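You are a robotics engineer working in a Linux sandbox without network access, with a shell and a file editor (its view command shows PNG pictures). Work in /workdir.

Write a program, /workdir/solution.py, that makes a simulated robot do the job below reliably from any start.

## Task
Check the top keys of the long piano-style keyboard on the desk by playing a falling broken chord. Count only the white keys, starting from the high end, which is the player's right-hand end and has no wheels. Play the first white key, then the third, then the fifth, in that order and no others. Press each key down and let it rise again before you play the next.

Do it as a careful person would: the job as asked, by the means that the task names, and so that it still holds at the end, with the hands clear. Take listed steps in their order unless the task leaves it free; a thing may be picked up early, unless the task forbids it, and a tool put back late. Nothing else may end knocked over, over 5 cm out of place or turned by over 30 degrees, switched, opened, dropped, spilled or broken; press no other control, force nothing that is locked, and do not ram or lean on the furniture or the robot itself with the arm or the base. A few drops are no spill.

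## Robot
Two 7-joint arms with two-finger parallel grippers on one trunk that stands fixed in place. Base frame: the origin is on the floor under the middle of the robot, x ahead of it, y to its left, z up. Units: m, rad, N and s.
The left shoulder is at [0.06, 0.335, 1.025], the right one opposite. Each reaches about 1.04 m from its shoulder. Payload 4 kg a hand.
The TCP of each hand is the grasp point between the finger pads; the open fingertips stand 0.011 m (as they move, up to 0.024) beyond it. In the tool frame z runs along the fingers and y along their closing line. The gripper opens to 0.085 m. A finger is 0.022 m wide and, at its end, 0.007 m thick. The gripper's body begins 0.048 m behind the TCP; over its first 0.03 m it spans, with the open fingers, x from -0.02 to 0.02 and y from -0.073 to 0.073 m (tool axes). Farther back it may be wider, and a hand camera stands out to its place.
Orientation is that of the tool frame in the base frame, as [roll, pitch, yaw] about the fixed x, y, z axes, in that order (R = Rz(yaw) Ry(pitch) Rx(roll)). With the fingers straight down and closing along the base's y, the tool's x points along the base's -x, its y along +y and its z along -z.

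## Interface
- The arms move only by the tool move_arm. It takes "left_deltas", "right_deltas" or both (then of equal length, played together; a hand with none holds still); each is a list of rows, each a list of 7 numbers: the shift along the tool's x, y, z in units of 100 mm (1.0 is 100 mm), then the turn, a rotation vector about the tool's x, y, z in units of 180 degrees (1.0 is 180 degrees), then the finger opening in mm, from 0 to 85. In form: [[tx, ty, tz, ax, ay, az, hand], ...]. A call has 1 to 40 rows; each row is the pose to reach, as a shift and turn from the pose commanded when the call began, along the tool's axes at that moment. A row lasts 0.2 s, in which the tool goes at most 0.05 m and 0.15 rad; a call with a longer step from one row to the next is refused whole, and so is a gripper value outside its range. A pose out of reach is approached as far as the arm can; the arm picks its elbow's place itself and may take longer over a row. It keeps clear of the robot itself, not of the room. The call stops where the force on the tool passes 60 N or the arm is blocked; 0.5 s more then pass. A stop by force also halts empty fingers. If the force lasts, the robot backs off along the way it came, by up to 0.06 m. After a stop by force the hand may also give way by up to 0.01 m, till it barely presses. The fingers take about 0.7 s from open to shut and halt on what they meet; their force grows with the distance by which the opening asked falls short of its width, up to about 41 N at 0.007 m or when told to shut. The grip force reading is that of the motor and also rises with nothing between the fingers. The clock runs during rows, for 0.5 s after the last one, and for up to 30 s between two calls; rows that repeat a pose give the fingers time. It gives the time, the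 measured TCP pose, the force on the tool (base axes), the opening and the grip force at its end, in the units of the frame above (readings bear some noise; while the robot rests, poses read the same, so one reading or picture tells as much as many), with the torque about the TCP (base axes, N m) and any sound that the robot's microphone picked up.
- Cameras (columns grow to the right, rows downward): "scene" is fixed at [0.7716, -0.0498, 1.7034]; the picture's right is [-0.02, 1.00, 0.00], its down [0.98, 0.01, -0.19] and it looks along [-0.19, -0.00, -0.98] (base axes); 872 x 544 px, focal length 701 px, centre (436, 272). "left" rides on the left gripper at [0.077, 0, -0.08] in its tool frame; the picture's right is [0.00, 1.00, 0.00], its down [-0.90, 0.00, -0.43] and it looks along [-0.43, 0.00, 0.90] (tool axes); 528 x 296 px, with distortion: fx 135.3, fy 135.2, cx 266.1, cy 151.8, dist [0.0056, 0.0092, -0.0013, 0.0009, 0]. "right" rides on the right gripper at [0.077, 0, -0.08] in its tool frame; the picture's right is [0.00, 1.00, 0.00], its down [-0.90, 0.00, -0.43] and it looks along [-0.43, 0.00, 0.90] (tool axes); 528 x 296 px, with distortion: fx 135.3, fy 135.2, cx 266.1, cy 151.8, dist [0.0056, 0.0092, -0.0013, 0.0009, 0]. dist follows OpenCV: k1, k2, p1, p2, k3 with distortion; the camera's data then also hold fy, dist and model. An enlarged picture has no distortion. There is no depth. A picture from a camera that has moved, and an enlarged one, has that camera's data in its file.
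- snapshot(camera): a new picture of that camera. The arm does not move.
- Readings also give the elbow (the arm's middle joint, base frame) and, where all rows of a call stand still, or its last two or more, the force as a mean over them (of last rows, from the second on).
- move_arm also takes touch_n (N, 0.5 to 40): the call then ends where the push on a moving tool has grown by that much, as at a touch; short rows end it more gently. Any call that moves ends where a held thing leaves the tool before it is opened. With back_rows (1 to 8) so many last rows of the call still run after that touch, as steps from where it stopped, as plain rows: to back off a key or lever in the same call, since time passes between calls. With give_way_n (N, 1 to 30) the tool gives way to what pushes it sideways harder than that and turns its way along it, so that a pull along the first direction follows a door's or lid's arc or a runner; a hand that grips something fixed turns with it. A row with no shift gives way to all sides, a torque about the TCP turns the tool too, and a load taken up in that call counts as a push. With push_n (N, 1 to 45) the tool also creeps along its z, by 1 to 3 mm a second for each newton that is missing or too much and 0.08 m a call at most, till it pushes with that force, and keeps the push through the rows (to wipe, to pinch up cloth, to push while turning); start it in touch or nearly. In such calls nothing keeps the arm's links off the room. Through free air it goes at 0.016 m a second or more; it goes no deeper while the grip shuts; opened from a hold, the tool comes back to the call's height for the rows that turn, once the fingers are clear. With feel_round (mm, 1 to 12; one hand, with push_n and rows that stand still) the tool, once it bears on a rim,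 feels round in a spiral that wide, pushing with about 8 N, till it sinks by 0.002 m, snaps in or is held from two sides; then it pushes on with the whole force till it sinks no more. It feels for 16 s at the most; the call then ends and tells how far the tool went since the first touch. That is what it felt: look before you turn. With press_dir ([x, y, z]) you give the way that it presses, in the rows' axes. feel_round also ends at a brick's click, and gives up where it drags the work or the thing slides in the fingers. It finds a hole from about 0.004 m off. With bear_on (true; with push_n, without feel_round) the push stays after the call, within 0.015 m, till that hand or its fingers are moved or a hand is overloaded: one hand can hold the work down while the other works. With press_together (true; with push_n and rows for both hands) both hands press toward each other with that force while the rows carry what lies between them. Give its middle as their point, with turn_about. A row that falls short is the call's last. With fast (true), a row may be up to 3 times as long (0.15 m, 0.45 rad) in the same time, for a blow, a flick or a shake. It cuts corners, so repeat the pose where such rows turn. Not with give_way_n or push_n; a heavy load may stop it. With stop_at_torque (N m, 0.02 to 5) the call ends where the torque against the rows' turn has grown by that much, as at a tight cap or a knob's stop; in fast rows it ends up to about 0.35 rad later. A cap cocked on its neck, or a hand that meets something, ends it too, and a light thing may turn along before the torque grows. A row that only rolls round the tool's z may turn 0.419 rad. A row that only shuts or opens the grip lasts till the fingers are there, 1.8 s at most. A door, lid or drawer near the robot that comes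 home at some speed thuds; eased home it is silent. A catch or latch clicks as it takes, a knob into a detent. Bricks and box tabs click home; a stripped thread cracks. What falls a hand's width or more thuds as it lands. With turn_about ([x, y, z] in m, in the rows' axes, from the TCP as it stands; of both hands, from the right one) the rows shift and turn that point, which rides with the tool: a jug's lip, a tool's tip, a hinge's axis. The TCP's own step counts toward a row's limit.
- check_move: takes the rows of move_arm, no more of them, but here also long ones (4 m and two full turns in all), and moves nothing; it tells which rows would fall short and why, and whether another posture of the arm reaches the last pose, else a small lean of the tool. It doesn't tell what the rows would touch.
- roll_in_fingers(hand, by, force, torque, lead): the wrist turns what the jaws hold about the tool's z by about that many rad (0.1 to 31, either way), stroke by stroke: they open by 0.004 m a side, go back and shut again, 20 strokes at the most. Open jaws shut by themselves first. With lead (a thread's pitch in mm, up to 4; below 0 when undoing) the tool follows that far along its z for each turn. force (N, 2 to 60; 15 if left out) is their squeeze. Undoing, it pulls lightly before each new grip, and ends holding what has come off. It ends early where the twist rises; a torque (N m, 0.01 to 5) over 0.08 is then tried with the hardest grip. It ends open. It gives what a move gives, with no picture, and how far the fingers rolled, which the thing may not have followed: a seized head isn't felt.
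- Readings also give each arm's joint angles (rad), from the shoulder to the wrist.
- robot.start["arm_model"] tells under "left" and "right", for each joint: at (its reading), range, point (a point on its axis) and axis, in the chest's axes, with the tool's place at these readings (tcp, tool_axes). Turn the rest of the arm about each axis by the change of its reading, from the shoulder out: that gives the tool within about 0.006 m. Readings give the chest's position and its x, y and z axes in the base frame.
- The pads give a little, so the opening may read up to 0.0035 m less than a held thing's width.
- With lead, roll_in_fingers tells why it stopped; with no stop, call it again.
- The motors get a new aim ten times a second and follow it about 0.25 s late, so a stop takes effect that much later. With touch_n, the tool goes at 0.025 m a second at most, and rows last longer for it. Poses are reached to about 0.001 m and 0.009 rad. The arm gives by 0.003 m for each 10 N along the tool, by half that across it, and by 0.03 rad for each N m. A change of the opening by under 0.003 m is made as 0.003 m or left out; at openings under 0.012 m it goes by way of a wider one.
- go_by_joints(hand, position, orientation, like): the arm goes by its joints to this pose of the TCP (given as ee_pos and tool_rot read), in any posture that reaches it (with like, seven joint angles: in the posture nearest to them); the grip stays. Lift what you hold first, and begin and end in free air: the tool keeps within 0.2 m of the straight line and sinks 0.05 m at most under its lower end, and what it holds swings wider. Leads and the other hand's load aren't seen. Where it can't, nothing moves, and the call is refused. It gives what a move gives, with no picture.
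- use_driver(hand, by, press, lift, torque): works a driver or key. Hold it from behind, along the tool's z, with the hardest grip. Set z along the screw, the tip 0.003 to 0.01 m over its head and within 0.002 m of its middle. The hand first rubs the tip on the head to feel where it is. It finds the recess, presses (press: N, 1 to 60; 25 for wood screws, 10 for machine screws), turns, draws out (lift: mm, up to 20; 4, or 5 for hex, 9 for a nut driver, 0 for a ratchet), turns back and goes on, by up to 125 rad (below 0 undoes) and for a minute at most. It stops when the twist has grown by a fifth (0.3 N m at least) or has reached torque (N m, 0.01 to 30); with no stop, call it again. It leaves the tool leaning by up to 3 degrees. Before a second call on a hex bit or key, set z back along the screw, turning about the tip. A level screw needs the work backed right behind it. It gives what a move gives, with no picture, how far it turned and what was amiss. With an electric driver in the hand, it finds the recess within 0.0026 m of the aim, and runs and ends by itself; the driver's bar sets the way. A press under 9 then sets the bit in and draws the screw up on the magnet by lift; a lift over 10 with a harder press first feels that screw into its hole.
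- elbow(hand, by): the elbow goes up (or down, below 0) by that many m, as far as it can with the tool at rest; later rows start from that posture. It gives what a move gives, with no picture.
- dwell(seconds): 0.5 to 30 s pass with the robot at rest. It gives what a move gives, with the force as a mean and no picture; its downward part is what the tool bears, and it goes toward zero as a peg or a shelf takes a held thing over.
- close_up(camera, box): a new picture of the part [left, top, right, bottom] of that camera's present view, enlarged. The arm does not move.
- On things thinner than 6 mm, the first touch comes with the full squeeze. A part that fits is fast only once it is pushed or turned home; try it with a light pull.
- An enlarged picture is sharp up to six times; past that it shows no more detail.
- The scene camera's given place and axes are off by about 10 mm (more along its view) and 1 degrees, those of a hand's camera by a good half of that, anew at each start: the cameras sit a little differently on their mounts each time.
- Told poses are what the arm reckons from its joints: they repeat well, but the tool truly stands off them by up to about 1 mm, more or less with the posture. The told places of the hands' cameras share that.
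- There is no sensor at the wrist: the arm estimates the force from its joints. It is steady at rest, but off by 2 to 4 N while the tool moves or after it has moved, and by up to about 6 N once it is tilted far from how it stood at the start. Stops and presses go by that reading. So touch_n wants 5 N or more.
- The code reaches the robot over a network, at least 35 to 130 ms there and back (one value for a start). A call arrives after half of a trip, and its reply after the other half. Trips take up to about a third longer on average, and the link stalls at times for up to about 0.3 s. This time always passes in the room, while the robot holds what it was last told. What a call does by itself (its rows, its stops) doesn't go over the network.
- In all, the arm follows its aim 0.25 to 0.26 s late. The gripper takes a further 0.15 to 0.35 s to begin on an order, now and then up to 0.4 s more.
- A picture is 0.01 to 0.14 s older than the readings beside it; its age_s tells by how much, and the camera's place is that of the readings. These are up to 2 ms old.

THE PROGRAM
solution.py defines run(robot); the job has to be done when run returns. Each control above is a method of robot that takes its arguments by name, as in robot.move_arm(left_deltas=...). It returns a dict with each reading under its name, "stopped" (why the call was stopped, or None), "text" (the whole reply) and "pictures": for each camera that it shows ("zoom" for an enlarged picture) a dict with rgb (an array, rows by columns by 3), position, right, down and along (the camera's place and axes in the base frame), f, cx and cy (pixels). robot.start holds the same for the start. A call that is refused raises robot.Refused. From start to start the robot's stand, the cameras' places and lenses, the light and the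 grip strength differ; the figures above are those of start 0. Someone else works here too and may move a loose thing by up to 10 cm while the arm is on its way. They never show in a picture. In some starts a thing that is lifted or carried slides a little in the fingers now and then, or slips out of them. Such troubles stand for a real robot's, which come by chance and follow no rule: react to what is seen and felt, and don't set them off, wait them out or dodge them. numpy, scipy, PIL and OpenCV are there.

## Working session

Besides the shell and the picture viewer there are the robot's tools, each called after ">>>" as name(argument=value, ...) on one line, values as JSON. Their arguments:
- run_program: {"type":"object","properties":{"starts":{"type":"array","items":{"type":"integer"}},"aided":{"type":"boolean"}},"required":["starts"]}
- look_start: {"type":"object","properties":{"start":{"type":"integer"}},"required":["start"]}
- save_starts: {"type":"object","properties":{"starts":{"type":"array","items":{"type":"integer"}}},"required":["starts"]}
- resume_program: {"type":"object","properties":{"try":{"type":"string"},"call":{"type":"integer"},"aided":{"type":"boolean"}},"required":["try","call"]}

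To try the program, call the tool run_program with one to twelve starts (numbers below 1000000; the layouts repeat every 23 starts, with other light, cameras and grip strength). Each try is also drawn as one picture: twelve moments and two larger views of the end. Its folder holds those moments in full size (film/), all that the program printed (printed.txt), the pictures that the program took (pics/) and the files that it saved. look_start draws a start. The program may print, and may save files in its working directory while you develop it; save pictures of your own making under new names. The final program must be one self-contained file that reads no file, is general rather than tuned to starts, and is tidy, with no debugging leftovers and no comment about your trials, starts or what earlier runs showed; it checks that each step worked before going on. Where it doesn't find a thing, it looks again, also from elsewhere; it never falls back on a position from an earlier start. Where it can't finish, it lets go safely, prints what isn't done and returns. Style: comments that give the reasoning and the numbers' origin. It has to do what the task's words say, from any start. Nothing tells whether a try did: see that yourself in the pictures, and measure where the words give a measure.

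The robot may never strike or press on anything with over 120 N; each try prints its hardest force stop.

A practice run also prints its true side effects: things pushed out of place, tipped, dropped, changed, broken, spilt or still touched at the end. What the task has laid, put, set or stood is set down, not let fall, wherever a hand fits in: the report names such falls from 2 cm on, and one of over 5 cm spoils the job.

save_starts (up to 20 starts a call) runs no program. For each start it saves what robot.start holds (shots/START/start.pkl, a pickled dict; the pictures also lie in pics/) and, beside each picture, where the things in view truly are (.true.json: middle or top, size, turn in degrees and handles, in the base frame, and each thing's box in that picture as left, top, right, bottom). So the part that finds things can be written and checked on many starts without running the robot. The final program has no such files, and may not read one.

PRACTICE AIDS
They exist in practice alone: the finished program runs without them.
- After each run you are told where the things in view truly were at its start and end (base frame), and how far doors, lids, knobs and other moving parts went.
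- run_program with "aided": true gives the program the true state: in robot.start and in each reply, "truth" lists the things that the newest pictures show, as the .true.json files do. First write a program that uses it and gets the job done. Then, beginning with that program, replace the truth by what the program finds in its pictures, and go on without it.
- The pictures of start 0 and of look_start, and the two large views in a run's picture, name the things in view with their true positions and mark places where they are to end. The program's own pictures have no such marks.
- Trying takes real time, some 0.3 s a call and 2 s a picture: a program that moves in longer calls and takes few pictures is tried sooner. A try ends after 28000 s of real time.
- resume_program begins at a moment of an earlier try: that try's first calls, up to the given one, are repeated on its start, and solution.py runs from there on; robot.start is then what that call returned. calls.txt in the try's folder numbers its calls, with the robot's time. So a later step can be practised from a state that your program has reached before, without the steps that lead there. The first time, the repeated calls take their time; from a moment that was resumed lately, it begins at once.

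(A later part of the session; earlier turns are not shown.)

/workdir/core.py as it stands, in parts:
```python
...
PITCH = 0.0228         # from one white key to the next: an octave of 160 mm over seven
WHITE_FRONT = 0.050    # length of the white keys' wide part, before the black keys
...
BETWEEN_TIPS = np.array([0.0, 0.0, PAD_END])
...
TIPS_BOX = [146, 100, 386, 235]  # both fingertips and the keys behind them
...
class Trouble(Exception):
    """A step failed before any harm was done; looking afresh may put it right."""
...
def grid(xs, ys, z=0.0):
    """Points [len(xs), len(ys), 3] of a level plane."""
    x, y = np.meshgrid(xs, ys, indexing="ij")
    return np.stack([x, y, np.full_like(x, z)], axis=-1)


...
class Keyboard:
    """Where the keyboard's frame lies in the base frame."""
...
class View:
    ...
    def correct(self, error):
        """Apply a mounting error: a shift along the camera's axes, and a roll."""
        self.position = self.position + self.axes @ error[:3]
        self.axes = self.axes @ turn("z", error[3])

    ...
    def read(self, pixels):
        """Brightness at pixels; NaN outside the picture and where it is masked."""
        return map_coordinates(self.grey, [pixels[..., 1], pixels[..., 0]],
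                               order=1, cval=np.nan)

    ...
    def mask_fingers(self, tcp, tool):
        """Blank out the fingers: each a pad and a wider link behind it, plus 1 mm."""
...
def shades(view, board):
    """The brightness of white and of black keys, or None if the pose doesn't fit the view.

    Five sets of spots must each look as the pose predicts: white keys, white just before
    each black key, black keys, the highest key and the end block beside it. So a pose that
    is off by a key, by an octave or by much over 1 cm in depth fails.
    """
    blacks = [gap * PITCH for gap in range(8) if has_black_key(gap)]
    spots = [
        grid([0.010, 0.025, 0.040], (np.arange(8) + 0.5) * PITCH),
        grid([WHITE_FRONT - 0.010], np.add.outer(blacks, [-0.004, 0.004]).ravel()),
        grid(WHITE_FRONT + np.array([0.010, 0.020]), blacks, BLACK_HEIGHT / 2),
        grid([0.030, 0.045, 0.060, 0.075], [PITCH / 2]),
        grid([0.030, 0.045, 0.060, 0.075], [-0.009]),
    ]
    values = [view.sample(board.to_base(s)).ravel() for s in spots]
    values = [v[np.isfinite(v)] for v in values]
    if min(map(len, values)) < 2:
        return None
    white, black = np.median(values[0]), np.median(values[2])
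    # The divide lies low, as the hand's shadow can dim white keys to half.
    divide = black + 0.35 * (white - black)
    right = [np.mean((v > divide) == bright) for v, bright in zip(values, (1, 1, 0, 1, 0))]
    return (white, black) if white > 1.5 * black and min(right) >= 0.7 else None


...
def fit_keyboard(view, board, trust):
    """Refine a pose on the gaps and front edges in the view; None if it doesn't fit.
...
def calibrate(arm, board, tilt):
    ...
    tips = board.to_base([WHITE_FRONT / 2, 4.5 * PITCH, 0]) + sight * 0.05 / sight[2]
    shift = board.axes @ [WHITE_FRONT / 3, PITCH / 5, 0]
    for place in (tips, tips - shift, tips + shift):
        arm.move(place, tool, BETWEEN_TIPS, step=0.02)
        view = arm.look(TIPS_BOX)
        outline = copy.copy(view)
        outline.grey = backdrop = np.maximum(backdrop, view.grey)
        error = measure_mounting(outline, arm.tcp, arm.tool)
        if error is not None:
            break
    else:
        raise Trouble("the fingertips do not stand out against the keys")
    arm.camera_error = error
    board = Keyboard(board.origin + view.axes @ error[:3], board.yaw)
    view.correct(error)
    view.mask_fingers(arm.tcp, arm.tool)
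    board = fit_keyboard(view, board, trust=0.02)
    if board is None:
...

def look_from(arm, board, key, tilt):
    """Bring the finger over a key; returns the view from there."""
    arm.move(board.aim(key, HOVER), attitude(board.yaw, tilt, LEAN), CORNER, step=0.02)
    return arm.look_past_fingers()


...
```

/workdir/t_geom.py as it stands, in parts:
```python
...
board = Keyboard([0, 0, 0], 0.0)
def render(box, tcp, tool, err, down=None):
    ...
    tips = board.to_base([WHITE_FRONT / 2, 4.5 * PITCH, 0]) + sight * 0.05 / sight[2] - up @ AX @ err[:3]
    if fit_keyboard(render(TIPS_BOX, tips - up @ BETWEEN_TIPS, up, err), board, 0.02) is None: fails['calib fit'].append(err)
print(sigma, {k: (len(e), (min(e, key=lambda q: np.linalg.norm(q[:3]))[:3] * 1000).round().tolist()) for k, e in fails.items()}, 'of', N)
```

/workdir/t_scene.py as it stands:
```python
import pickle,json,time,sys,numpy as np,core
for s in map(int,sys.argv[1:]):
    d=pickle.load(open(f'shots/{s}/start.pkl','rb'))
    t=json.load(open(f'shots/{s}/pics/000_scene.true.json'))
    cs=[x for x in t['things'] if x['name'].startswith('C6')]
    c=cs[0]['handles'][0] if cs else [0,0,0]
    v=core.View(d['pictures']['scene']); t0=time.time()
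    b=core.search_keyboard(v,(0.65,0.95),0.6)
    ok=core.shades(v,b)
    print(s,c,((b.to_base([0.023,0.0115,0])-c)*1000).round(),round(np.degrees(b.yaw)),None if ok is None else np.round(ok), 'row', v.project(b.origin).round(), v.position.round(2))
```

```bash
cd /workdir && python3 - <<'EOF'
s = open('core.py').read()
def rep(a, b):
    global s
    assert s.count(a) == 1, (s.count(a), a)
    s = s.replace(a, b)
rep('''    spots = [
''', '''    lengthwise = np.arange(0.03, 0.095, 0.01)  # far enough back to show past a finger
    spots = [
''')
rep('grid([0.030, 0.045, 0.060, 0.075], [PITCH / 2])', 'grid(lengthwise, [PITCH / 2])')
rep('grid([0.030, 0.045, 0.060, 0.075], [-0.009])', 'grid(lengthwise, [-0.009])')
a = s.index('        if error is not None:\n            break'); b = s.index('def look_from(')
s = s[:a] + '''        if error is None:
            continue
        expected = Keyboard(board.origin + view.axes @ error[:3], board.yaw)
        view.correct(error)
        view.mask_fingers(arm.tcp, arm.tool)
        fitted = fit_keyboard(view, expected, trust=0.02)
        if fitted is not None:
            arm.camera_error = error
            return fitted
    raise Trouble("the keys are not to be seen behind the fingertips")


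''' + s[b:]
open('core.py', 'w').write(s)
t = open('t_geom.py').read()
t = t.replace("if fit_keyboard(render(TIPS_BOX, tips - up @ BETWEEN_TIPS, up, err), board, 0.02) is None:", "sh = np.array([WHITE_FRONT / 3, PITCH / 5, 0])\n    if all(fit_keyboard(render(TIPS_BOX, p - up @ BETWEEN_TIPS, up, err), board, 0.02) is None for p in (tips, tips - sh, tips + sh)):")
open('t_geom.py', 'w').write(t)
EOF
(python3 t_geom.py 0.009 1; python3 t_shift.py runs/013_start5 runs/016_start105 runs/016_start118 | cut -c1-60 | paste - - -) & python3 t_scene.py $(ls shots) > /tmp/s2.txt; wait; wc -l < /tmp/s2.txt; grep -c None /tmp/s2.txt; cat core.py debug_tail.py > solution.py
```

```text
0.009 {'missed stuck (of N/4)': (6, [10.0, 9.0, -10.0]), 'fit1': (2, [14.0, 14.0, 16.0])} of 400
runs/013_start5 1 ok 72 rejected 428 bad 0	runs/013_start5 3 ok 72 rejected 426 bad 2 (array([-12.5,  1	runs/013_start5 5 ok 96 rejected 404 bad 0
runs/016_start105 1 ok 89 rejected 410 bad 1 (array([-12.2, 	runs/016_start105 3 ok 68 rejected 431 bad 1 (array([-12.2, 	runs/016_start105 5 ok 92 rejected 408 bad 0
runs/016_start118 1 ok 56 rejected 444 bad 0	runs/016_start118 3 ok 73 rejected 427 bad 0	runs/016_start118 5 ok 84 rejected 416 bad 0
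103
0
```

>>> run_program(starts=[9,130977,702346], aided=true)

```text
start 9: the program ran to its end; ended at 65 s after 40 calls; force stops 0; side effects: none; picture: runs/022_start9/film.png
truly, at the start (base frame, m): C6 piano key middle [0.882, -0.145, 0.791], turned to -0.0 degrees (shut 0.0, open 3.0); A5 piano key middle [0.87, -0.099, 0.791], turned to -0.0 degrees (shut 0.0, open 3.0); F5 piano key middle [0.877, -0.052, 0.791], turned to -0.0 degrees (shut 0.0, open 3.0); shortcut pad solo button middle [0.688, -0.258, 0.806], slid to -0.0 (shut 0.0, open 0.002); shortcut pad mono button middle [0.688, -0.258, 0.786], slid to -0.0 (shut 0.0, open 0.002); shortcut pad mute button middle [0.708, -0.242, 0.806], slid to -0.0 (shut 0.0, open 0.002); RCtrl typing key middle [0.682, 0.191, 0.775], slid to -0.0 (shut 0.0, open 0.004); Left typing key middle [0.681, 0.171, 0.775], slid to -0.0 (shut 0.0, open 0.004); Menu typing key middle [0.682, 0.211, 0.775], slid to -0.0 (shut 0.0, open 0.004); shortcut pad next button middle [0.688, -0.258, 0.766], slid to -0.0 (shut 0.0, open 0.002); Down typing key middle [0.681, 0.151, 0.775], slid to -0.0 (shut 0.0, open 0.004); AltGr typing key middle [0.683, 0.231, 0.775], slid to -0.0 (shut 0.0, open 0.004); shortcut pad new button middle [0.708, -0.242, 0.786], slid to -0.0 (shut 0.0, open 0.002); Right typing key middle [0.68, 0.131, 0.775], slid to -0.0 (shut 0.0, open 0.004); shortcut pad mark button middle [0.729, -0.226, 0.806], slid to -0.0 (shut 0.0, open 0.002); RShift typing key middle [0.702, 0.178, 0.776], slid to -0.0 (shut 0.0, open 0.004)
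truly, at the end (base frame, m): C6 piano key middle [0.882, -0.145, 0.791], turned to -0.0 degrees (shut 0.0, open 3.0); A5 piano key middle [0.87, -0.099, 0.791], turned to -0.0 degrees (shut 0.0, open 3.0); F5 piano key middle [0.877, -0.052, 0.791], turned to -0.0 degrees (shut 0.0, open 3.0); shortcut pad solo button middle [0.688, -0.258, 0.806], slid to -0.0 (shut 0.0, open 0.002); Space typing key middle [0.685, 0.303, 0.775], slid to -0.0 (shut 0.0, open 0.004); Alt typing key middle [0.687, 0.378, 0.775], slid to -0.0 (shut 0.0, open 0.004); shortcut pad mono button middle [0.688, -0.258, 0.786], slid to -0.0 (shut 0.0, open 0.002); shortcut pad mute button middle [0.708, -0.242, 0.806], slid to -0.0 (shut 0.0, open 0.002); Fn typing key middle [0.687, 0.403, 0.775], slid to -0.0 (shut 0.0, open 0.004); V typing key middle [0.706, 0.325, 0.776], slid to -0.0 (shut 0.0, open 0.004); C typing key middle [0.706, 0.345, 0.776], slid to -0.0 (shut 0.0, open 0.004); B typing key middle [0.705, 0.305, 0.776], slid to -0.0 (shut 0.0, open 0.004); AltGr typing key middle [0.683, 0.231, 0.775], slid to -0.0 (shut 0.0, open 0.004); Ctrl typing key middle [0.688, 0.428, 0.775], slid to -0.0 (shut 0.0, open 0.004); N typing key middle [0.705, 0.285, 0.776], slid to -0.0 (shut 0.0, open 0.004); M typing key middle [0.704, 0.265, 0.776], slid to -0.0 (shut 0.0, open 0.004)
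truly, parts that move: C6 piano key turns from 0 (shut) to 3 (open) degrees: -0 at the start, -0 to 3.2 on the way, -0 at the end; A5 piano key turns from 0 (shut) to 3 (open) degrees: -0 at the start, -0 to 3.2 on the way, -0 at the end; F5 piano key turns from 0 (shut) to 3 (open) degrees: -0 at the start, -0 to 3.2 on the way, -0 at the end; shortcut pad solo button slides from 0 (shut) to 2 (open) mm: -0 at the start, -0 to -0 on the way, -0 at the end; shortcut pad mono button slides from 0 (shut) to 2 (open) mm: -0 at the start, -0 to -0 on the way, -0 at the end; shortcut pad mute button slides from 0 (shut) to 2 (open) mm: -0 at the start, -0 to -0 on the way, -0 at the end; RCtrl typing key slides from 0 (shut) to 4 (open) mm: -0 at the start, -0 to -0 on the way, -0 at the end; Left typing key slides from 0 (shut) to 4 (open) mm: -0 at the start, -0 to -0 on the way, -0 at the end
S 10.5 12.4 -18.1 y0.0|S 2.0 -1.4 8.4 y0.0|F 1.0 -1.3 11.3 y-0.1|M [-2  4 11 -1]|F 2.0 0.4 0.2 y-0.1|F 2.0 0.4 0.3 y-0.1|
 r click  {'C6': 3.2} F 2.2 0.3 0.3 y-0.2|
 r click  {'A5': 3.2} F 2.3 0.5 0.2 y-0.2|
 r click  {'F5': 3.2} Done: played white keys [1, 3, 5] from the high end, and each rose again.

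start 130977: the program ran to its end; ended at 66 s after 40 calls; force stops 0; side effects: none; picture: runs/022_start130977/film.png
truly, at the start (base frame, m): C6 piano key middle [0.882, -0.145, 0.791], turned to -0.0 degrees (shut 0.0, open 3.0); A5 piano key middle [0.87, -0.099, 0.791], turned to -0.0 degrees (shut 0.0, open 3.0); F5 piano key middle [0.877, -0.052, 0.791], turned to -0.0 degrees (shut 0.0, open 3.0); shortcut pad solo button middle [0.688, -0.258, 0.806], slid to -0.0 (shut 0.0, open 0.002); shortcut pad mono button middle [0.688, -0.258, 0.786], slid to -0.0 (shut 0.0, open 0.002); shortcut pad mute button middle [0.708, -0.242, 0.806], slid to -0.0 (shut 0.0, open 0.002); shortcut pad new button middle [0.708, -0.242, 0.786], slid to -0.0 (shut 0.0, open 0.002); shortcut pad next button middle [0.688, -0.258, 0.766], slid to -0.0 (shut 0.0, open 0.002); shortcut pad mark button middle [0.729, -0.226, 0.806], slid to -0.0 (shut 0.0, open 0.002); shortcut pad back button middle [0.708, -0.242, 0.766], slid to -0.0 (shut 0.0, open 0.002); shortcut pad middle [0.735, -0.255, 0.789], turned -142.0 degrees; shortcut pad bounce button middle [0.729, -0.226, 0.786], slid to -0.0 (shut 0.0, open 0.002); shortcut pad click button middle [0.749, -0.21, 0.806], slid to -0.0 (shut 0.0, open 0.002); shortcut pad zoom button middle [0.729, -0.226, 0.766], slid to -0.0 (shut 0.0, open 0.002); shortcut pad arm button middle [0.749, -0.21, 0.786], slid to -0.0 (shut 0.0, open 0.002); shortcut pad dim button middle [0.749, -0.21, 0.766], slid to -0.0 (shut 0.0, open 0.002)
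truly, at the end (base frame, m): C6 piano key middle [0.882, -0.145, 0.791], turned to -0.0 degrees (shut 0.0, open 3.0); A5 piano key middle [0.87, -0.099, 0.791], turned to -0.0 degrees (shut 0.0, open 3.0); F5 piano key middle [0.877, -0.052, 0.791], turned to -0.0 degrees (shut 0.0, open 3.0); shortcut pad solo button middle [0.688, -0.258, 0.806], slid to -0.0 (shut 0.0, open 0.002); Space typing key middle [0.685, 0.303, 0.775], slid to -0.0 (shut 0.0, open 0.004); Alt typing key middle [0.687, 0.378, 0.775], slid to -0.0 (shut 0.0, open 0.004); shortcut pad mono button middle [0.688, -0.258, 0.786], slid to -0.0 (shut 0.0, open 0.002); shortcut pad mute button middle [0.708, -0.242, 0.806], slid to -0.0 (shut 0.0, open 0.002); Fn typing key middle [0.687, 0.403, 0.775], slid to -0.0 (shut 0.0, open 0.004); V typing key middle [0.706, 0.325, 0.776], slid to -0.0 (shut 0.0, open 0.004); C typing key middle [0.706, 0.345, 0.776], slid to -0.0 (shut 0.0, open 0.004); B typing key middle [0.705, 0.305, 0.776], slid to -0.0 (shut 0.0, open 0.004); X typing key middle [0.707, 0.365, 0.776], slid to -0.0 (shut 0.0, open 0.004); AltGr typing key middle [0.683, 0.231, 0.775], slid to -0.0 (shut 0.0, open 0.004); Ctrl typing key middle [0.688, 0.428, 0.775], slid to -0.0 (shut 0.0, open 0.004); N typing key middle [0.705, 0.285, 0.776], slid to -0.0 (shut 0.0, open 0.004)
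truly, parts that move: C6 piano key turns from 0 (shut) to 3 (open) degrees: -0 at the start, -0 to 3.2 on the way, -0 at the end; A5 piano key turns from 0 (shut) to 3 (open) degrees: -0 at the start, -0 to 3.2 on the way, -0 at the end; F5 piano key turns from 0 (shut) to 3 (open) degrees: -0 at the start, -0 to 3.2 on the way, -0 at the end; shortcut pad solo button slides from 0 (shut) to 2 (open) mm: -0 at the start, -0 to -0 on the way, -0 at the end; shortcut pad mono button slides from 0 (shut) to 2 (open) mm: -0 at the start, -0 to -0 on the way, -0 at the end; shortcut pad mute button slides from 0 (shut) to 2 (open) mm: -0 at the start, -0 to -0 on the way, -0 at the end; shortcut pad new button slides from 0 (shut) to 2 (open) mm: -0 at the start, -0 to -0 on the way, -0 at the end; shortcut pad next button slides from 0 (shut) to 2 (open) mm: -0 at the start, -0 to -0 on the way, -0 at the end
S 10.4 3.3 -18.0 y0.0|S -2.7 -10.2 4.3 y0.0|F -3.8 -9.3 5.1 y-0.1|M [-9 -1  6  0]|F 1.3 -0.4 0.1 y-0.4|F 1.2 0.1 -1.2 y-0.4|
 r click  {'C6': 3.2} F 1.4 -0.2 -0.6 y-0.4|
 r click  {'A5': 3.2} F 1.5 -0.0 -0.2 y-0.4|
 r click  {'F5': 3.2} Done: played white keys [1, 3, 5] from the high end, and each rose again.

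start 702346: the program ran to its end; ended at 66 s after 40 calls; force stops 0; side effects: none; picture: runs/022_start702346/film.png
truly, at the start (base frame, m): C6 piano key middle [0.882, -0.095, 0.791], turned to -0.0 degrees (shut 0.0, open 3.0); A5 piano key middle [0.87, -0.049, 0.791], turned to -0.0 degrees (shut 0.0, open 3.0); F5 piano key middle [0.877, -0.002, 0.791], turned to -0.0 degrees (shut 0.0, open 3.0); shortcut pad solo button middle [0.688, -0.208, 0.806], slid to -0.0 (shut 0.0, open 0.002); shortcut pad mute button middle [0.708, -0.192, 0.806], slid to -0.0 (shut 0.0, open 0.002); shortcut pad mark button middle [0.729, -0.176, 0.806], slid to -0.0 (shut 0.0, open 0.002); shortcut pad middle [0.735, -0.205, 0.789], turned -142.0 degrees; Right typing key middle [0.68, 0.181, 0.775], slid to -0.0 (shut 0.0, open 0.004); Down typing key middle [0.681, 0.201, 0.775], slid to -0.0 (shut 0.0, open 0.004); Left typing key middle [0.681, 0.221, 0.775], slid to -0.0 (shut 0.0, open 0.004); RCtrl typing key middle [0.682, 0.241, 0.775], slid to -0.0 (shut 0.0, open 0.004); Menu typing key middle [0.682, 0.261, 0.775], slid to -0.0 (shut 0.0, open 0.004); PgDn typing key middle [0.701, 0.18, 0.776], slid to -0.0 (shut 0.0, open 0.004); Up typing key middle [0.701, 0.2, 0.776], slid to -0.0 (shut 0.0, open 0.004); AltGr typing key middle [0.683, 0.281, 0.775], slid to -0.0 (shut 0.0, open 0.004); RShift typing key middle [0.702, 0.228, 0.776], slid to -0.0 (shut 0.0, open 0.004)
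truly, at the end (base frame, m): C6 piano key middle [0.882, -0.095, 0.791], turned to -0.0 degrees (shut 0.0, open 3.0); A5 piano key middle [0.87, -0.049, 0.791], turned to -0.0 degrees (shut 0.0, open 3.0); F5 piano key middle [0.877, -0.002, 0.791], turned to -0.0 degrees (shut 0.0, open 3.0); Space typing key middle [0.685, 0.353, 0.775], slid to -0.0 (shut 0.0, open 0.004); shortcut pad solo button middle [0.688, -0.208, 0.806], slid to -0.0 (shut 0.0, open 0.002); AltGr typing key middle [0.683, 0.281, 0.775], slid to -0.0 (shut 0.0, open 0.004); Menu typing key middle [0.682, 0.261, 0.775], slid to -0.0 (shut 0.0, open 0.004); RCtrl typing key middle [0.682, 0.241, 0.775], slid to -0.0 (shut 0.0, open 0.004); N typing key middle [0.705, 0.335, 0.776], slid to -0.0 (shut 0.0, open 0.004); M typing key middle [0.704, 0.315, 0.776], slid to -0.0 (shut 0.0, open 0.004); B typing key middle [0.705, 0.355, 0.776], slid to -0.0 (shut 0.0, open 0.004); comma typing key middle [0.704, 0.295, 0.776], slid to -0.0 (shut 0.0, open 0.004); Alt typing key middle [0.687, 0.428, 0.775], slid to -0.0 (shut 0.0, open 0.004); V typing key middle [0.706, 0.375, 0.776], slid to -0.0 (shut 0.0, open 0.004); dot typing key middle [0.703, 0.275, 0.776], slid to -0.0 (shut 0.0, open 0.004); Left typing key middle [0.681, 0.221, 0.775], slid to -0.0 (shut 0.0, open 0.004)
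truly, parts that move: C6 piano key turns from 0 (shut) to 3 (open) degrees: -0 at the start, -0 to 3.2 on the way, -0 at the end; A5 piano key turns from 0 (shut) to 3 (open) degrees: -0 at the start, -0 to 3.2 on the way, -0 at the end; F5 piano key turns from 0 (shut) to 3 (open) degrees: -0 at the start, -0 to 3.2 on the way, -0 at the end; shortcut pad solo button slides from 0 (shut) to 2 (open) mm: -0 at the start, -0 to -0 on the way, -0 at the end; shortcut pad mute button slides from 0 (shut) to 2 (open) mm: -0 at the start, -0 to -0 on the way, -0 at the end; shortcut pad mark button slides from 0 (shut) to 2 (open) mm: -0 at the start, -0 to -0 on the way, -0 at the end; Right typing key slides from 0 (shut) to 4 (open) mm: -0 at the start, -0 to -0 on the way, -0 at the end; Down typing key slides from 0 (shut) to 4 (open) mm: -0 at the start, -0 to -0 on the way, -0 at the end
S 21.5 17.7 -11.2 y0.0|S 3.1 -1.1 -16.1 y0.0|F 3.9 -1.1 -13.2 y0.3|M [ -2   0 -13   7]|F 2.6 0.7 0.1 y0.1|F 2.6 0.9 0.7 y-0.0|
 l click  {'C6': 3.2} F 2.2 1.0 0.6 y-0.1|
 l click  {'A5': 3.2} F 2.2 1.2 0.3 y0.0|
 l click  {'F5': 3.2} Done: played white keys [1, 3, 5] from the high end, and each rose again.
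```

```bash
cd /workdir && cp core.py solution.py && python3 -c "import solution"
```

```text
(no output)
```

```bash
cd /workdir && cmp core.py solution.py && echo same && cat -n solution.py
```

```text
same
     1	"""Play white keys 1, 3 and 5, counted from the high end of the piano keyboard.
     2	
     3	The scene camera finds the keyboard's high end. One hand then looks from close by,
     4	measures its camera's mounting error on its own fingertips, and plays each key with
     5	a single finger of the open gripper, checking by sight, sound and touch as it goes.
     6	"""
     7	import copy
     8	
     9	import cv2
    10	import numpy as np
    11	from scipy.ndimage import gaussian_filter1d, map_coordinates
    12	from scipy.optimize import least_squares, minimize
    13	from scipy.spatial.transform import Rotation
    14	
    15	CHORD = (1, 3, 5)
    16	
    17	# The keyboard's own measures, in metres. Its frame has the origin at the front corner of
    18	# the highest key's top, x away from the player, y toward the low end and z up.
    19	PITCH = 0.0228         # from one white key to the next: an octave of 160 mm over seven
    20	WHITE_FRONT = 0.050    # length of the white keys' wide part, before the black keys
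    21	BLACK_WIDTH = 0.012
    22	BLACK_HEIGHT = 0.010
    23	TRAVEL = 0.0105        # a key's 9 mm dip, plus what the pad's round takes off its corner
    24	# Gap n lies after the n-th white key. Down from a top C, the gaps C-B (1) and F-E (5)
    25	# have no black key, and so on in every octave.
    26	PLAIN_GAPS = (1, 5)
    27	
    28	# The open gripper, in the tool frame (from the robot's description).
    29	OPENING_MM = 85
    30	PAD_INNER, PAD_OUTER = 0.0427, 0.0496
    31	PAD_HALF_WIDTH, PAD_END = 0.011, 0.011
    32	# Shut, the fingers are as wide as a key just behind their pads and would dip its
    33	# neighbours, so one finger plays. The hand leans sideways, which puts the other finger
    34	# 0.092 m * sin(LEAN) = 35 mm higher: clear of the black keys and of the 14 mm block at
    35	# the keyboard's end even with a key down. It leans toward the low end, off that block.
    36	LEAN = np.radians(22)
    37	CORNER = np.array([-PAD_HALF_WIDTH, -PAD_OUTER, PAD_END])  # the lowest corner, leaning
    38	BETWEEN_TIPS = np.array([0.0, 0.0, PAD_END])
    39	# Leaning, the finger's bulk lies about 5 mm further to the low side of its corner than to
    40	# the high side; half of that centres it between the key's neighbours.
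    41	AIM_ACROSS = -0.0025
    42	AIM_DEPTH = 0.022      # the pad's 22 mm then lie between front edge and black keys
    43	HOVER = 0.020          # clears the black keys and the end block
    44	
    45	# Parts of the hand camera's picture (left, top, right, bottom) to enlarge, which also
    46	# takes out the lens's distortion. Their margins allow for a camera 2 cm off its place.
    47	FULL_BOX = [0, 0, 528, 296]
    48	WIDE_BOX = [96, 20, 436, 211]    # what lies ahead of the fingers
    49	TIPS_BOX = [146, 100, 386, 235]  # both fingertips and the keys behind them
    50	PLAY_BOX = [86, 100, 366, 257]   # the keys on both sides of the playing finger
    51	
    52	
    53	class Trouble(Exception):
    54	    """A step failed before any harm was done; looking afresh may put it right."""
    55	
    56	
    57	class Spoiled(Exception):
    58	    """Something happened that playing on would not put right."""
    59	
    60	
    61	def turn(axis, angle):
    62	    return Rotation.from_euler(axis, angle).as_matrix()
    63	
    64	
    65	def grid(xs, ys, z=0.0):
    66	    """Points [len(xs), len(ys), 3] of a level plane."""
    67	    x, y = np.meshgrid(xs, ys, indexing="ij")
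    68	    return np.stack([x, y, np.full_like(x, z)], axis=-1)
    69	
    70	
    71	def has_black_key(gap):
    72	    return gap > 0 and gap % 7 not in PLAIN_GAPS
    73	
    74	
    75	class Keyboard:
    76	    """Where the keyboard's frame lies in the base frame."""
    77	
    78	    def __init__(self, origin, yaw):
    79	        self.origin, self.yaw = np.asarray(origin, float), yaw
    80	        self.axes = turn("z", yaw)
    81	
    82	    def to_base(self, points):
    83	        return self.origin + np.asarray(points) @ self.axes.T
    84	
    85	    def aim(self, key, height):
    86	        """The place for the finger's corner, at a height over a white key."""
    87	        return self.to_base([AIM_DEPTH, (key - 0.5) * PITCH + AIM_ACROSS, height])
    88	
    89	
    90	class View:
    91	    """A picture without distortion, and the camera that took it."""
    92	
    93	    def __init__(self, picture):
    94	        self.grey = picture["rgb"].astype(np.float32).mean(axis=2)
    95	        self.position = np.array(picture["position"], float)
    96	        self.axes = np.column_stack([picture[k] for k in ("right", "down", "along")])
    97	        self.f = picture["f"]
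    98	        self.centre = np.array([picture["cx"], picture["cy"]]) - 0.5
    99	
   100	    def correct(self, error):
   101	        """Apply a mounting error: a shift along the camera's axes, and a roll."""
   102	        self.position = self.position + self.axes @ error[:3]
   103	        self.axes = self.axes @ turn("z", error[3])
   104	
   105	    def project(self, points):
   106	        seen = (points - self.position) @ self.axes
   107	        return self.centre + self.f * seen[..., :2] / np.maximum(seen[..., 2:], 1e-3)
   108	
   109	    def read(self, pixels):
   110	        """Brightness at pixels; NaN outside the picture and where it is masked."""
   111	        return map_coordinates(self.grey, [pixels[..., 1], pixels[..., 0]],
   112	                               order=1, cval=np.nan)
   113	
   114	    def sample(self, points):
   115	        return self.read(self.project(points))
   116	
   117	    def mask_fingers(self, tcp, tool):
   118	        """Blank out the fingers: each a pad and a wider link behind it, plus 1 mm."""
   119	        mask = np.zeros(self.grey.shape, np.uint8)
   120	        boxes = [(0.012, PAD_INNER - 0.001, PAD_OUTER + 0.001, 0.012),
   121	                 (0.012, PAD_INNER - 0.001, 0.058, 0.005),
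   122	                 (0.021, 0.030, 0.078, -0.024)]
   123	        for side in (-1, 1):
   124	            for half, inner, outer, end in boxes:
   125	                box = np.array([[x, side * y, z] for x in (-half, half)
   126	                                for y in (inner, outer) for z in (-0.06, end)])
   127	                outline = self.project(tcp + box @ tool.T).round().astype(np.int32)
   128	                cv2.fillConvexPoly(mask, cv2.convexHull(outline), 1)
   129	        self.grey[mask > 0] = np.nan
   130	
   131	
   132	# ---------------------------------------------------------------- finding the keyboard
   133	
   134	def search_keyboard(view, heights, radius):
   135	    """Match a drawing of the top octave to the view, seen as if from straight above.
   136	
   137	    The drawing includes the dark end block on the player's right, which tells the high
   138	    end from the other octaves and from the low end. The key pitch fixes the scale, and
   139	    with it the height. Returns the best pose, to a few mm and 2 degrees.
   140	    """
   141	    cell, before, beyond = 0.002, 0.016, 0.016
   142	    drawing = grid(np.arange(-before, 0.085, cell), np.arange(-beyond, 8.2 * PITCH, cell))
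   143	    x, y = drawing[..., 0] + 1e-6, drawing[..., 1] + 1e-6
   144	    white = (x > 0) & (y > 0)
   145	    for gap in filter(has_black_key, range(9)):
   146	        white &= (x < WHITE_FRONT) | (abs(y - gap * PITCH) > BLACK_WIDTH / 2)
   147	    template = cv2.GaussianBlur(white.astype(np.float32), (0, 0), 1.0)
   148	
   149	    # Heights are tried in steps of 2 % of the camera's distance: 2 mm at the drawing's ends.
   150	    far, near = view.position[2] - min(heights), view.position[2] - max(heights)
   151	    drops = np.geomspace(near, far, int(np.log(far / near) / 0.02) + 2)
   152	    grey = cv2.GaussianBlur(view.grey, (0, 0), 0.5 * cell * view.f / drops.mean())
   153	    size = int(2 * radius / cell)
   154	    square = np.float32([[0, 0], [size, 0], [size, size], [0, size]])
   155	    best_score, best = -1.0, None
   156	    for drop in drops:
   157	        middle = view.position - view.axes[:, 2] * drop / view.axes[2, 2]
   158	        for yaw in np.radians(np.arange(-32, 33, 4)):
   159	            plane = Keyboard(middle - turn("z", yaw) @ [radius, radius, 0], yaw)
   160	            patch = (size / 2 + (square - size / 2) / 10).astype(np.float32)
   161	            pixels = view.project(plane.to_base(np.c_[patch[:, ::-1] * cell, np.zeros(4)]))
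   162	            warp = cv2.getPerspectiveTransform(patch, pixels.astype(np.float32))
   163	            top = cv2.warpPerspective(grey, warp, (size, size),
   164	                                      borderMode=cv2.BORDER_REPLICATE,
   165	                                      flags=cv2.INTER_LINEAR | cv2.WARP_INVERSE_MAP)
   166	            _, score, _, (col, row) = cv2.minMaxLoc(
   167	                cv2.matchTemplate(top, template, cv2.TM_CCOEFF_NORMED))
   168	            if score > best_score:
   169	                corner = [row * cell + before, col * cell + beyond, 0]
   170	                best_score, best = score, Keyboard(plane.to_base(corner), yaw)
   171	    return best
   172	
   173	
   174	def shades(view, board):
   175	    """The brightness of white and of black keys, or None if the pose doesn't fit the view.
   176	
   177	    Five sets of spots must each look as the pose predicts: white keys, white just before
   178	    each black key, black keys, the highest key and the end block beside it. So a pose that
   179	    is off by a key, by an octave or by much over 1 cm in depth fails.
   180	    """
   181	    blacks = [gap * PITCH for gap in range(8) if has_black_key(gap)]
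   182	    lengthwise = np.arange(0.03, 0.095, 0.01)  # far enough back to show past a finger
   183	    spots = [
   184	        grid([0.010, 0.025, 0.040], (np.arange(8) + 0.5) * PITCH),
   185	        grid([WHITE_FRONT - 0.010], np.add.outer(blacks, [-0.004, 0.004]).ravel()),
   186	        grid(WHITE_FRONT + np.array([0.010, 0.020]), blacks, BLACK_HEIGHT / 2),
   187	        grid(lengthwise, [PITCH / 2]),
   188	        grid(lengthwise, [-0.009]),
   189	    ]
   190	    values = [view.sample(board.to_base(s)).ravel() for s in spots]
   191	    values = [v[np.isfinite(v)] for v in values]
   192	    if min(map(len, values)) < 2:
   193	        return None
   194	    white, black = np.median(values[0]), np.median(values[2])
   195	    # The divide lies low, as the hand's shadow can dim white keys to half.
   196	    divide = black + 0.35 * (white - black)
   197	    right = [np.mean((v > divide) == bright) for v, bright in zip(values, (1, 1, 0, 1, 0))]
   198	    return (white, black) if white > 1.5 * black and min(right) >= 0.7 else None
   199	
   200	
   201	def find_gaps(view, board, white):
   202	    """Points on the thin dark lines between white keys, as (gap, point in the base frame)."""
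   203	    step = 0.00025
   204	    across = np.arange(-0.007, 0.007, step)
   205	    found = []
   206	    for gap in range(1, 9):
   207	        last = WHITE_FRONT - 0.004 if has_black_key(gap) else 0.09
   208	        for depth in np.arange(0.008, last, 0.006):
   209	            patch = grid(depth + np.linspace(-0.002, 0.002, 9), gap * PITCH + across)
   210	            profile = view.sample(board.to_base(patch)).mean(axis=0)
   211	            if np.isnan(profile).any() or min(profile[0], profile[-1]) < 0.5 * white:
   212	                continue
   213	            dip = gaussian_filter1d(profile, 8) - gaussian_filter1d(profile, 2)
   214	            i = np.argmax(dip)
   215	            if dip[i] > 0.02 * white and 4 < i < len(across) - 5:
   216	                found.append((gap, board.to_base([depth, gap * PITCH + across[i], 0])))
   217	    return found
   218	
   219	
   220	def find_fronts(view, board, white):
   221	    """A point on the front edge of each white key in sight, as {key: point}."""
   222	    step = 0.00025
   223	    depths = np.arange(-0.007, 0.007, step)
   224	    found = {}
   225	    for key in range(1, 9):
   226	        middle = (key - 0.5) * PITCH
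   227	        patch = grid(depths, middle + np.linspace(-0.005, 0.005, 21))
   228	        profile = view.sample(board.to_base(patch)).mean(axis=1)
   229	        if np.isfinite(profile).all() and profile[-1] - profile[0] > 0.3 * white:
   230	            i = np.argmax(gaussian_filter1d(profile, 2, order=1))
   231	            found[key] = board.to_base([depths[i], middle, 0])
   232	    return found
   233	
   234	
   235	def fit_keyboard(view, board, trust):
   236	    """Refine a pose on the gaps and front edges in the view; None if it doesn't fit.
   237	
   238	    trust is how well the given depth, height and (per 0.1 m) yaw are known already. It
   239	    keeps them steady where the fingers hide most edges; across the keys the view decides.
   240	    """
   241	    start = board
   242	    for _ in range(3):
   243	        levels = shades(view, board)
   244	        if levels is None:
   245	            return None
   246	        gaps, fronts = find_gaps(view, board, levels[0]), find_fronts(view, board, levels[0])
   247	        if len(gaps) < 6:
   248	            return None
   249	        rays = np.array([p for _, p in gaps] + list(fronts.values())) - view.position
   250	        wanted = np.array([gap * PITCH for gap, _ in gaps] + [0.0] * len(fronts))
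   251	        axis = np.array([1] * len(gaps) + [0] * len(fronts))
   252	
   253	        def moved(change):
   254	            return Keyboard(start.to_base(change[:3]), start.yaw + change[3] / 0.1)
   255	
   256	        def misses(change):
   257	            pose = moved(change)
   258	            hits = view.position + rays * ((pose.origin[2] - view.position[2]) / rays[:, 2:])
   259	            local = (hits - pose.origin) @ pose.axes
   260	            return (local[np.arange(len(axis)), axis] - wanted) / 0.0004  # an edge's scatter
   261	
   262	        change = least_squares(lambda c: np.r_[misses(c), c[[0, 2, 3]] / trust], np.zeros(4),
   263	                               loss="soft_l1", x_scale=0.001).x
   264	        board = moved(change)
   265	    return board if np.median(abs(misses(change))) < 2 else None
   266	
   267	
   268	def has_risen(view, board, key):
   269	    """Whether a key's front edge is in line with its neighbours'.
   270	
   271	    The camera stands about 40 mm behind that edge and 150 mm over it, so the edge of a
   272	    key that stayed down would seem set back by 2.5 mm. Half of that is allowed.
   273	    """
   274	    fronts = find_fronts(view, board, white=np.nanpercentile(view.grey, 90))
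   275	    depth = {k: (p - board.origin) @ board.axes[:, 0] for k, p in fronts.items()}
   276	    beside = [depth[k] for k in (key - 1, key + 1) if k in depth]
   277	    return key in depth and bool(beside) and depth[key] - np.mean(beside) < 0.0012
   278	
   279	
   280	# ------------------------------------------------------- the hand camera's mounting error
< truncated lines 283-343 >
...ngs that lie before the keyboard.
   342	    """
   343	    return turn("z", yaw) @ turn("x", -lean) @ turn("y", -tilt) @ np.diag([1.0, -1.0, -1.0])
   344	
   345	
   346	class Arm:
   347	    def __init__(self, robot, side):
   348	        self.robot, self.side = robot, side
   349	        model = robot.start["arm_model"][side]
   350	        joints = np.array(model["point"])
   351	        self.shoulder = joints[1] + robot.start["chest position"]
   352	        self.span = np.linalg.norm(joints[3] - joints[1]) + np.linalg.norm(joints[5] - joints[3])
   353	        self.hand_length = np.linalg.norm(model["tcp"] - joints[5])
   354	        self.camera_error = None
   355	        self.update(robot.start)
   356	        camera = View(robot.start["pictures"][side])
   357	        self.camera_place = (camera.position - self.tcp) @ self.tool  # as told, in the tool frame
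   358	        self.camera_axes = self.tool.T @ camera.axes
   359	
   360	    def update(self, reply):
   361	        self.tcp = np.array(reply[self.side + "_ee_pos"])
   362	        self.tool = turn("xyz", reply[self.side + "_tool_rot"])
   363	        self.joints = np.array(reply[self.side + "_joint angles"])
   364	        return reply
   365	
   366	    def corner(self):
   367	        return self.tcp + self.tool @ CORNER
   368	
   369	    def camera_on_top(self):
   370	        """Whether the camera's side of the hand faces forward, and so up once it tilts."""
   371	        return self.tool[0, 0] > 0
   372	
   373	    def least_tilt(self, board):
   374	        """The smallest forward tilt that brings the keys in reach, or None.
   375	
   376	        Tilting draws the wrist back toward the shoulder. 3 % of the arm's span is kept in
   377	        hand, so that the elbow stays bent; past 50 degrees the hand would hang too low.
   378	        """
   379	        for tilt in np.radians(np.arange(30, 51)):
   380	            tool = attitude(board.yaw, tilt, LEAN)
   381	            wrists = [board.aim(key, HOVER) - tool @ (CORNER + [0, 0, self.hand_length])
   382	                      for key in (min(CHORD), max(CHORD) + 2)]
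   383	            if np.linalg.norm(wrists - self.shoulder, axis=1).max() < 0.97 * self.span:
   384	                return tilt
   385	        return None
   386	
   387	    def send(self, tcp, tool, step, **options):
   388	        """One straight move, in rows of the given length (or longer, to fit 40 rows)."""
   389	        shift = self.tool.T @ (tcp - self.tcp)
   390	        spin = Rotation.from_matrix(self.tool.T @ tool).as_rotvec()
   391	        count = int(min(40, 1 + max(np.linalg.norm(shift) / step, np.linalg.norm(spin) / 0.1)))
   392	        rows = [[*(shift / 0.1 * part), *(spin / np.pi * part), OPENING_MM]
   393	                for part in np.linspace(0, 1, count + 1)[1:]]
   394	        return self.update(self.robot.move_arm(**{self.side + "_deltas": rows}, **options))
   395	
   396	    def move(self, place, tool, point=(0, 0, 0), step=0.03):
   397	        """Take a point of the tool to a place through free air, and check that it got there."""
   398	        tcp = place - tool @ point
   399	        reply = self.send(tcp, tool, step)
   400	        askew = Rotation.from_matrix(self.tool.T @ tool).magnitude()
   401	        # Several times the 1 mm and 0.009 rad to which a free arm reaches a pose.
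   402	        if reply["stopped"] or np.linalg.norm(self.tcp - tcp) > 0.006 or askew > 0.04:
   403	            raise Trouble(f"the {self.side} hand fell short of its goal ({reply['stopped']})")
   404	
   405	    def roll_camera_up(self):
   406	        """Half a turn of the last joint, toward the middle of its range, if it is needed."""
   407	        if not self.camera_on_top():
   408	            like = self.joints.copy()
   409	            like[6] -= np.pi * np.sign(like[6])
   410	            rolled = Rotation.from_matrix(self.tool @ turn("z", np.pi)).as_euler("xyz")
   411	            self.update(self.robot.go_by_joints(hand=self.side, position=self.tcp.tolist(),
   412	                                                orientation=rolled.tolist(), like=like.tolist()))
   413	            if not self.camera_on_top():
   414	                raise Trouble(f"the {self.side} wrist did not roll")
   415	
   416	    def withdraw(self):
   417	        """Straight up off the keys, then to rest before its shoulder. True if it got there."""
   418	        rest = self.shoulder + [0.42, 0.0, 0.03]  # well over desk height, the elbow bent
   419	        if self.tcp[2] < rest[2] - 0.15:
   420	            self.send(self.tcp + [-0.01, 0, 0.04], self.tool, 0.02)
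   421	            self.send(self.tcp + [-0.06, 0, 0.08], self.tool, 0.03)
   422	        if np.linalg.norm(self.tcp - rest) > 0.02:
   423	            # The hand turns as the arm swings, which keeps the wrist off its joint limits.
   424	            reach = self.tcp - self.shoulder
   425	            swung = turn("z", -np.arctan2(reach[1], reach[0])) @ self.tool
   426	            self.send(rest, attitude(0, 0) if self.camera_on_top() else swung, 0.04)
   427	        return np.linalg.norm(self.tcp - rest) < 0.02
   428	
   429	    def look(self, box):
   430	        """An enlarged picture, taken once the arm has settled.
   431	
   432	        The camera is placed by the arm's reading, which the moves go by as well: the place
   433	        told with the picture can differ from that by a millimetre or two.
   434	        """
   435	        self.update(self.robot.dwell(seconds=0.5))
   436	        view = View(self.robot.close_up(camera=self.side, box=box)["pictures"]["zoom"])
   437	        view.position = self.tcp + self.tool @ self.camera_place
   438	        view.axes = self.tool @ self.camera_axes
   439	        return view
   440	
   441	    def look_past_fingers(self):
   442	        view = self.look(PLAY_BOX)
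   443	        view.correct(self.camera_error)
   444	        view.mask_fingers(self.tcp, self.tool)
   445	        return view
   446	
   447	
   448	# ------------------------------------------------------------------------------ the job
   449	
   450	def find_roughly(robot, arms, use_scene):
   451	    """The keyboard's pose to a few cm: from the scene camera, else from the hands."""
   452	    desk_heights = (0.65, 0.95)  # keys on any desk for sitting at
   453	    if use_scene:
   454	        view = View(robot.snapshot(camera="scene")["pictures"]["scene"])
   455	        board = search_keyboard(view, desk_heights, 0.6)
   456	        if shades(view, board):
   457	            return board
   458	    for arm in arms:
   459	        # From shoulder height and nearer the middle, the wide lens takes in the whole desk.
   460	        arm.roll_camera_up()
   461	        arm.move(arm.shoulder * [1, 0.4, 1] + [0.55, 0, 0.03], attitude(0, np.radians(45)))
   462	        view = arm.look(FULL_BOX)
   463	        arm.withdraw()
   464	        board = search_keyboard(view, desk_heights, 0.6)
   465	        if shades(view, board):
   466	            return board
   467	    raise Trouble("the keyboard's high end is not to be seen")
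   468	
   469	
   470	def survey(arm, rough, tilt):
   471	    """The pose as the hand camera sees it.
   472	
   473	    Judged by the keys' size from about 1 m away, the rough height may be 6 % of that off,
   474	    so the fingertips stay twice as high, over the middle of the top octave.
   475	    """
   476	    arm.move(rough.to_base([-0.06, 4.5 * PITCH, 0.12]), attitude(rough.yaw, tilt), BETWEEN_TIPS)
   477	    view = arm.look(WIDE_BOX)
   478	    heights = rough.origin[2] + np.array([-0.07, 0.09])
   479	    board = fit_keyboard(view, search_keyboard(view, heights, 0.35), trust=0.02)
   480	    if board is None:
   481	        raise Trouble("the hand camera does not find the keyboard")
   482	    return board
   483	
   484	
   485	def calibrate(arm, board, tilt):
   486	    """Measure the camera's error with both fingertips before white keys; returns the true pose.
   487	
   488	    If a black key, a gap or the desk lies behind a fingertip's edge, the hand shifts and
   489	    looks again: by a third of the keys' wide part in depth and a fifth of a key across. The
   490	    fingers stay put in the picture, so the brightest of all looks shows their outline.
   491	    """
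   492	    tool, backdrop = attitude(board.yaw, tilt), 0
   493	    # Aim the line of sight through the fingertips at the middle of the keys' wide part. They
   494	    # stay 5 cm over the keys, as the camera's error is still in the pose.
   495	    sight = tool @ (BETWEEN_TIPS - arm.camera_place)
   496	    tips = board.to_base([WHITE_FRONT / 2, 4.5 * PITCH, 0]) + sight * 0.05 / sight[2]
   497	    shift = board.axes @ [WHITE_FRONT / 3, PITCH / 5, 0]
   498	    for place in (tips, tips - shift, tips + shift):
   499	        arm.move(place, tool, BETWEEN_TIPS, step=0.02)
   500	        view = arm.look(TIPS_BOX)
   501	        outline = copy.copy(view)
   502	        outline.grey = backdrop = np.maximum(backdrop, view.grey)
   503	        error = measure_mounting(outline, arm.tcp, arm.tool)
   504	        if error is None:
   505	            continue
   506	        expected = Keyboard(board.origin + view.axes @ error[:3], board.yaw)
   507	        view.correct(error)
   508	        view.mask_fingers(arm.tcp, arm.tool)
   509	        fitted = fit_keyboard(view, expected, trust=0.02)
   510	        if fitted is not None:
   511	            arm.camera_error = error
   512	            return fitted
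   513	    raise Trouble("the keys are not to be seen behind the fingertips")
   514	
   515	
   516	def look_from(arm, board, key, tilt):
   517	    """Bring the finger over a key; returns the view from there."""
   518	    arm.move(board.aim(key, HOVER), attitude(board.yaw, tilt, LEAN), CORNER, step=0.02)
   519	    return arm.look_past_fingers()
   520	
   521	
   522	def confirm_risen(arm, board, key, tilt):
   523	    """See that a key is up again, from far enough along that the finger doesn't hide it."""
   524	    for beyond in (2, 3):
   525	        if has_risen(look_from(arm, board, key + beyond, tilt), board, key):
   526	            return
   527	    raise Trouble(f"key {key} was not seen to rise again")
   528	
   529	
   530	def line_up(arm, board, key, tool):
   531	    """Bring the finger to within 1 mm just over the key, so that the stroke is straight down."""
   532	    for _ in range(4):
   533	        arm.move(board.aim(key, 0.008), tool, CORNER, step=0.006)
   534	        if abs((arm.corner() - board.aim(key, 0)) @ board.axes[:, 1]) < 0.001:
   535	            return
   536	    raise Trouble(f"the finger does not line up with key {key}")
   537	
   538	
   539	def press(arm, board, key, tool):
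   540	    """Take the key down to its stop and lift the finger off. Returns how many notes sounded.
   541	
   542	    A key's spring is too weak to feel, but the key clicks two thirds of the way down and
   543	    its stop holds the finger back. The stroke aims only 2 mm past where the stop should
   544	    be, as a harder push makes the finger skid, and goes deeper if it meets nothing. The
   545	    force reading is off by up to 4 N in motion, so a touch alone is not taken for the stop.
   546	    """
   547	    replies, depth, sunk = [], TRAVEL + 0.002, -HOVER
   548	
   549	    def notes():
   550	        return sum(str(reply.get("heard")).count("click") for reply in replies)
   551	
   552	    while depth < TRAVEL + 0.009 and len(replies) < 8:
   553	        goal = board.aim(key, -depth) - tool @ CORNER
   554	        replies.append(arm.send(goal, tool, 0.0015, touch_n=6))
   555	        before, sunk = sunk, board.origin[2] - arm.corner()[2]
   556	        if not replies[-1]["stopped"] and sunk > depth - 0.001:
   557	            depth += 0.002
   558	        elif (notes() and sunk > TRAVEL - 0.002) or sunk < before + 0.001:
   559	            break
   560	    replies.append(arm.send(board.aim(key, HOVER) - tool @ CORNER, tool, 0.008))
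   561	    return notes()
   562	
   563	
   564	def play(arm, board, tilt, played):
   565	    """Play the keys of the chord that are not yet in played, and add them to it."""
   566	    if played:
   567	        confirm_risen(arm, board, played[-1], tilt)
   568	    for key in CHORD[len(played):]:
   569	        board = fit_keyboard(look_from(arm, board, key, tilt), board, trust=0.001)
   570	        if board is None:
   571	            raise Trouble(f"the keys around key {key} are not where they were seen")
   572	        tool = attitude(board.yaw, tilt, LEAN)
   573	        line_up(arm, board, key, tool)
   574	        notes = press(arm, board, key, tool)
   575	        if notes == 0:
   576	            raise Trouble(f"key {key} did not sound")
   577	        played.append(key)
   578	        if notes > 1:
   579	            raise Spoiled(f"{notes} notes sounded at key {key}")
   580	        if arm.corner()[2] < board.origin[2] + HOVER / 2:
   581	            raise Trouble(f"the finger did not lift off key {key}")
   582	        confirm_risen(arm, board, key, tilt)
   583	
   584	
   585	def attempt(arms, rough, played):
   586	    """Measure the keyboard afresh and play what is left, with the hand that reaches it best."""
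   587	    arm = min(arms, key=lambda a: a.least_tilt(rough) or np.inf)
   588	    arm.roll_camera_up()
   589	    tilt = arm.least_tilt(rough) or np.radians(45)  # the rough pose may overstate the distance
   590	    board = calibrate(arm, survey(arm, rough, tilt), tilt)
   591	    tilt = arm.least_tilt(board)
   592	    if tilt is None:
   593	        raise Trouble(f"the keys are out of the {arm.side} hand's reach")
   594	    play(arm, board, tilt, played)
   595	
   596	
   597	def run(robot):
   598	    arms = [Arm(robot, "right"), Arm(robot, "left")]
   599	    played, done = [], False
   600	    # Attempts take turns in where they look from, so that one misleading view can't fail all.
   601	    for use_scene in (True, False, True, False):
   602	        # At rest, the arms leave the scene camera a free view of the keys.
   603	        for arm in arms:
   604	            arm.withdraw()
   605	        try:
   606	            attempt(arms, find_roughly(robot, arms, use_scene), played)
   607	            done = True
   608	            break
   609	        except (Trouble, robot.Refused) as trouble:
   610	            print(f"Backing off: {trouble}.")
   611	        except Spoiled as fault:
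   612	            print(f"Stopping: {fault}.")
   613	            break
   614	    for arm in arms:
   615	        if not arm.withdraw():
   616	            print(f"The {arm.side} hand did not get back to rest.")
   617	    if done:
   618	        print(f"Done: played white keys {played} from the high end, and each rose again.")
   619	    else:
   620	        print(f"Not done: of white keys {list(CHORD)}, those played are {played}.")
```

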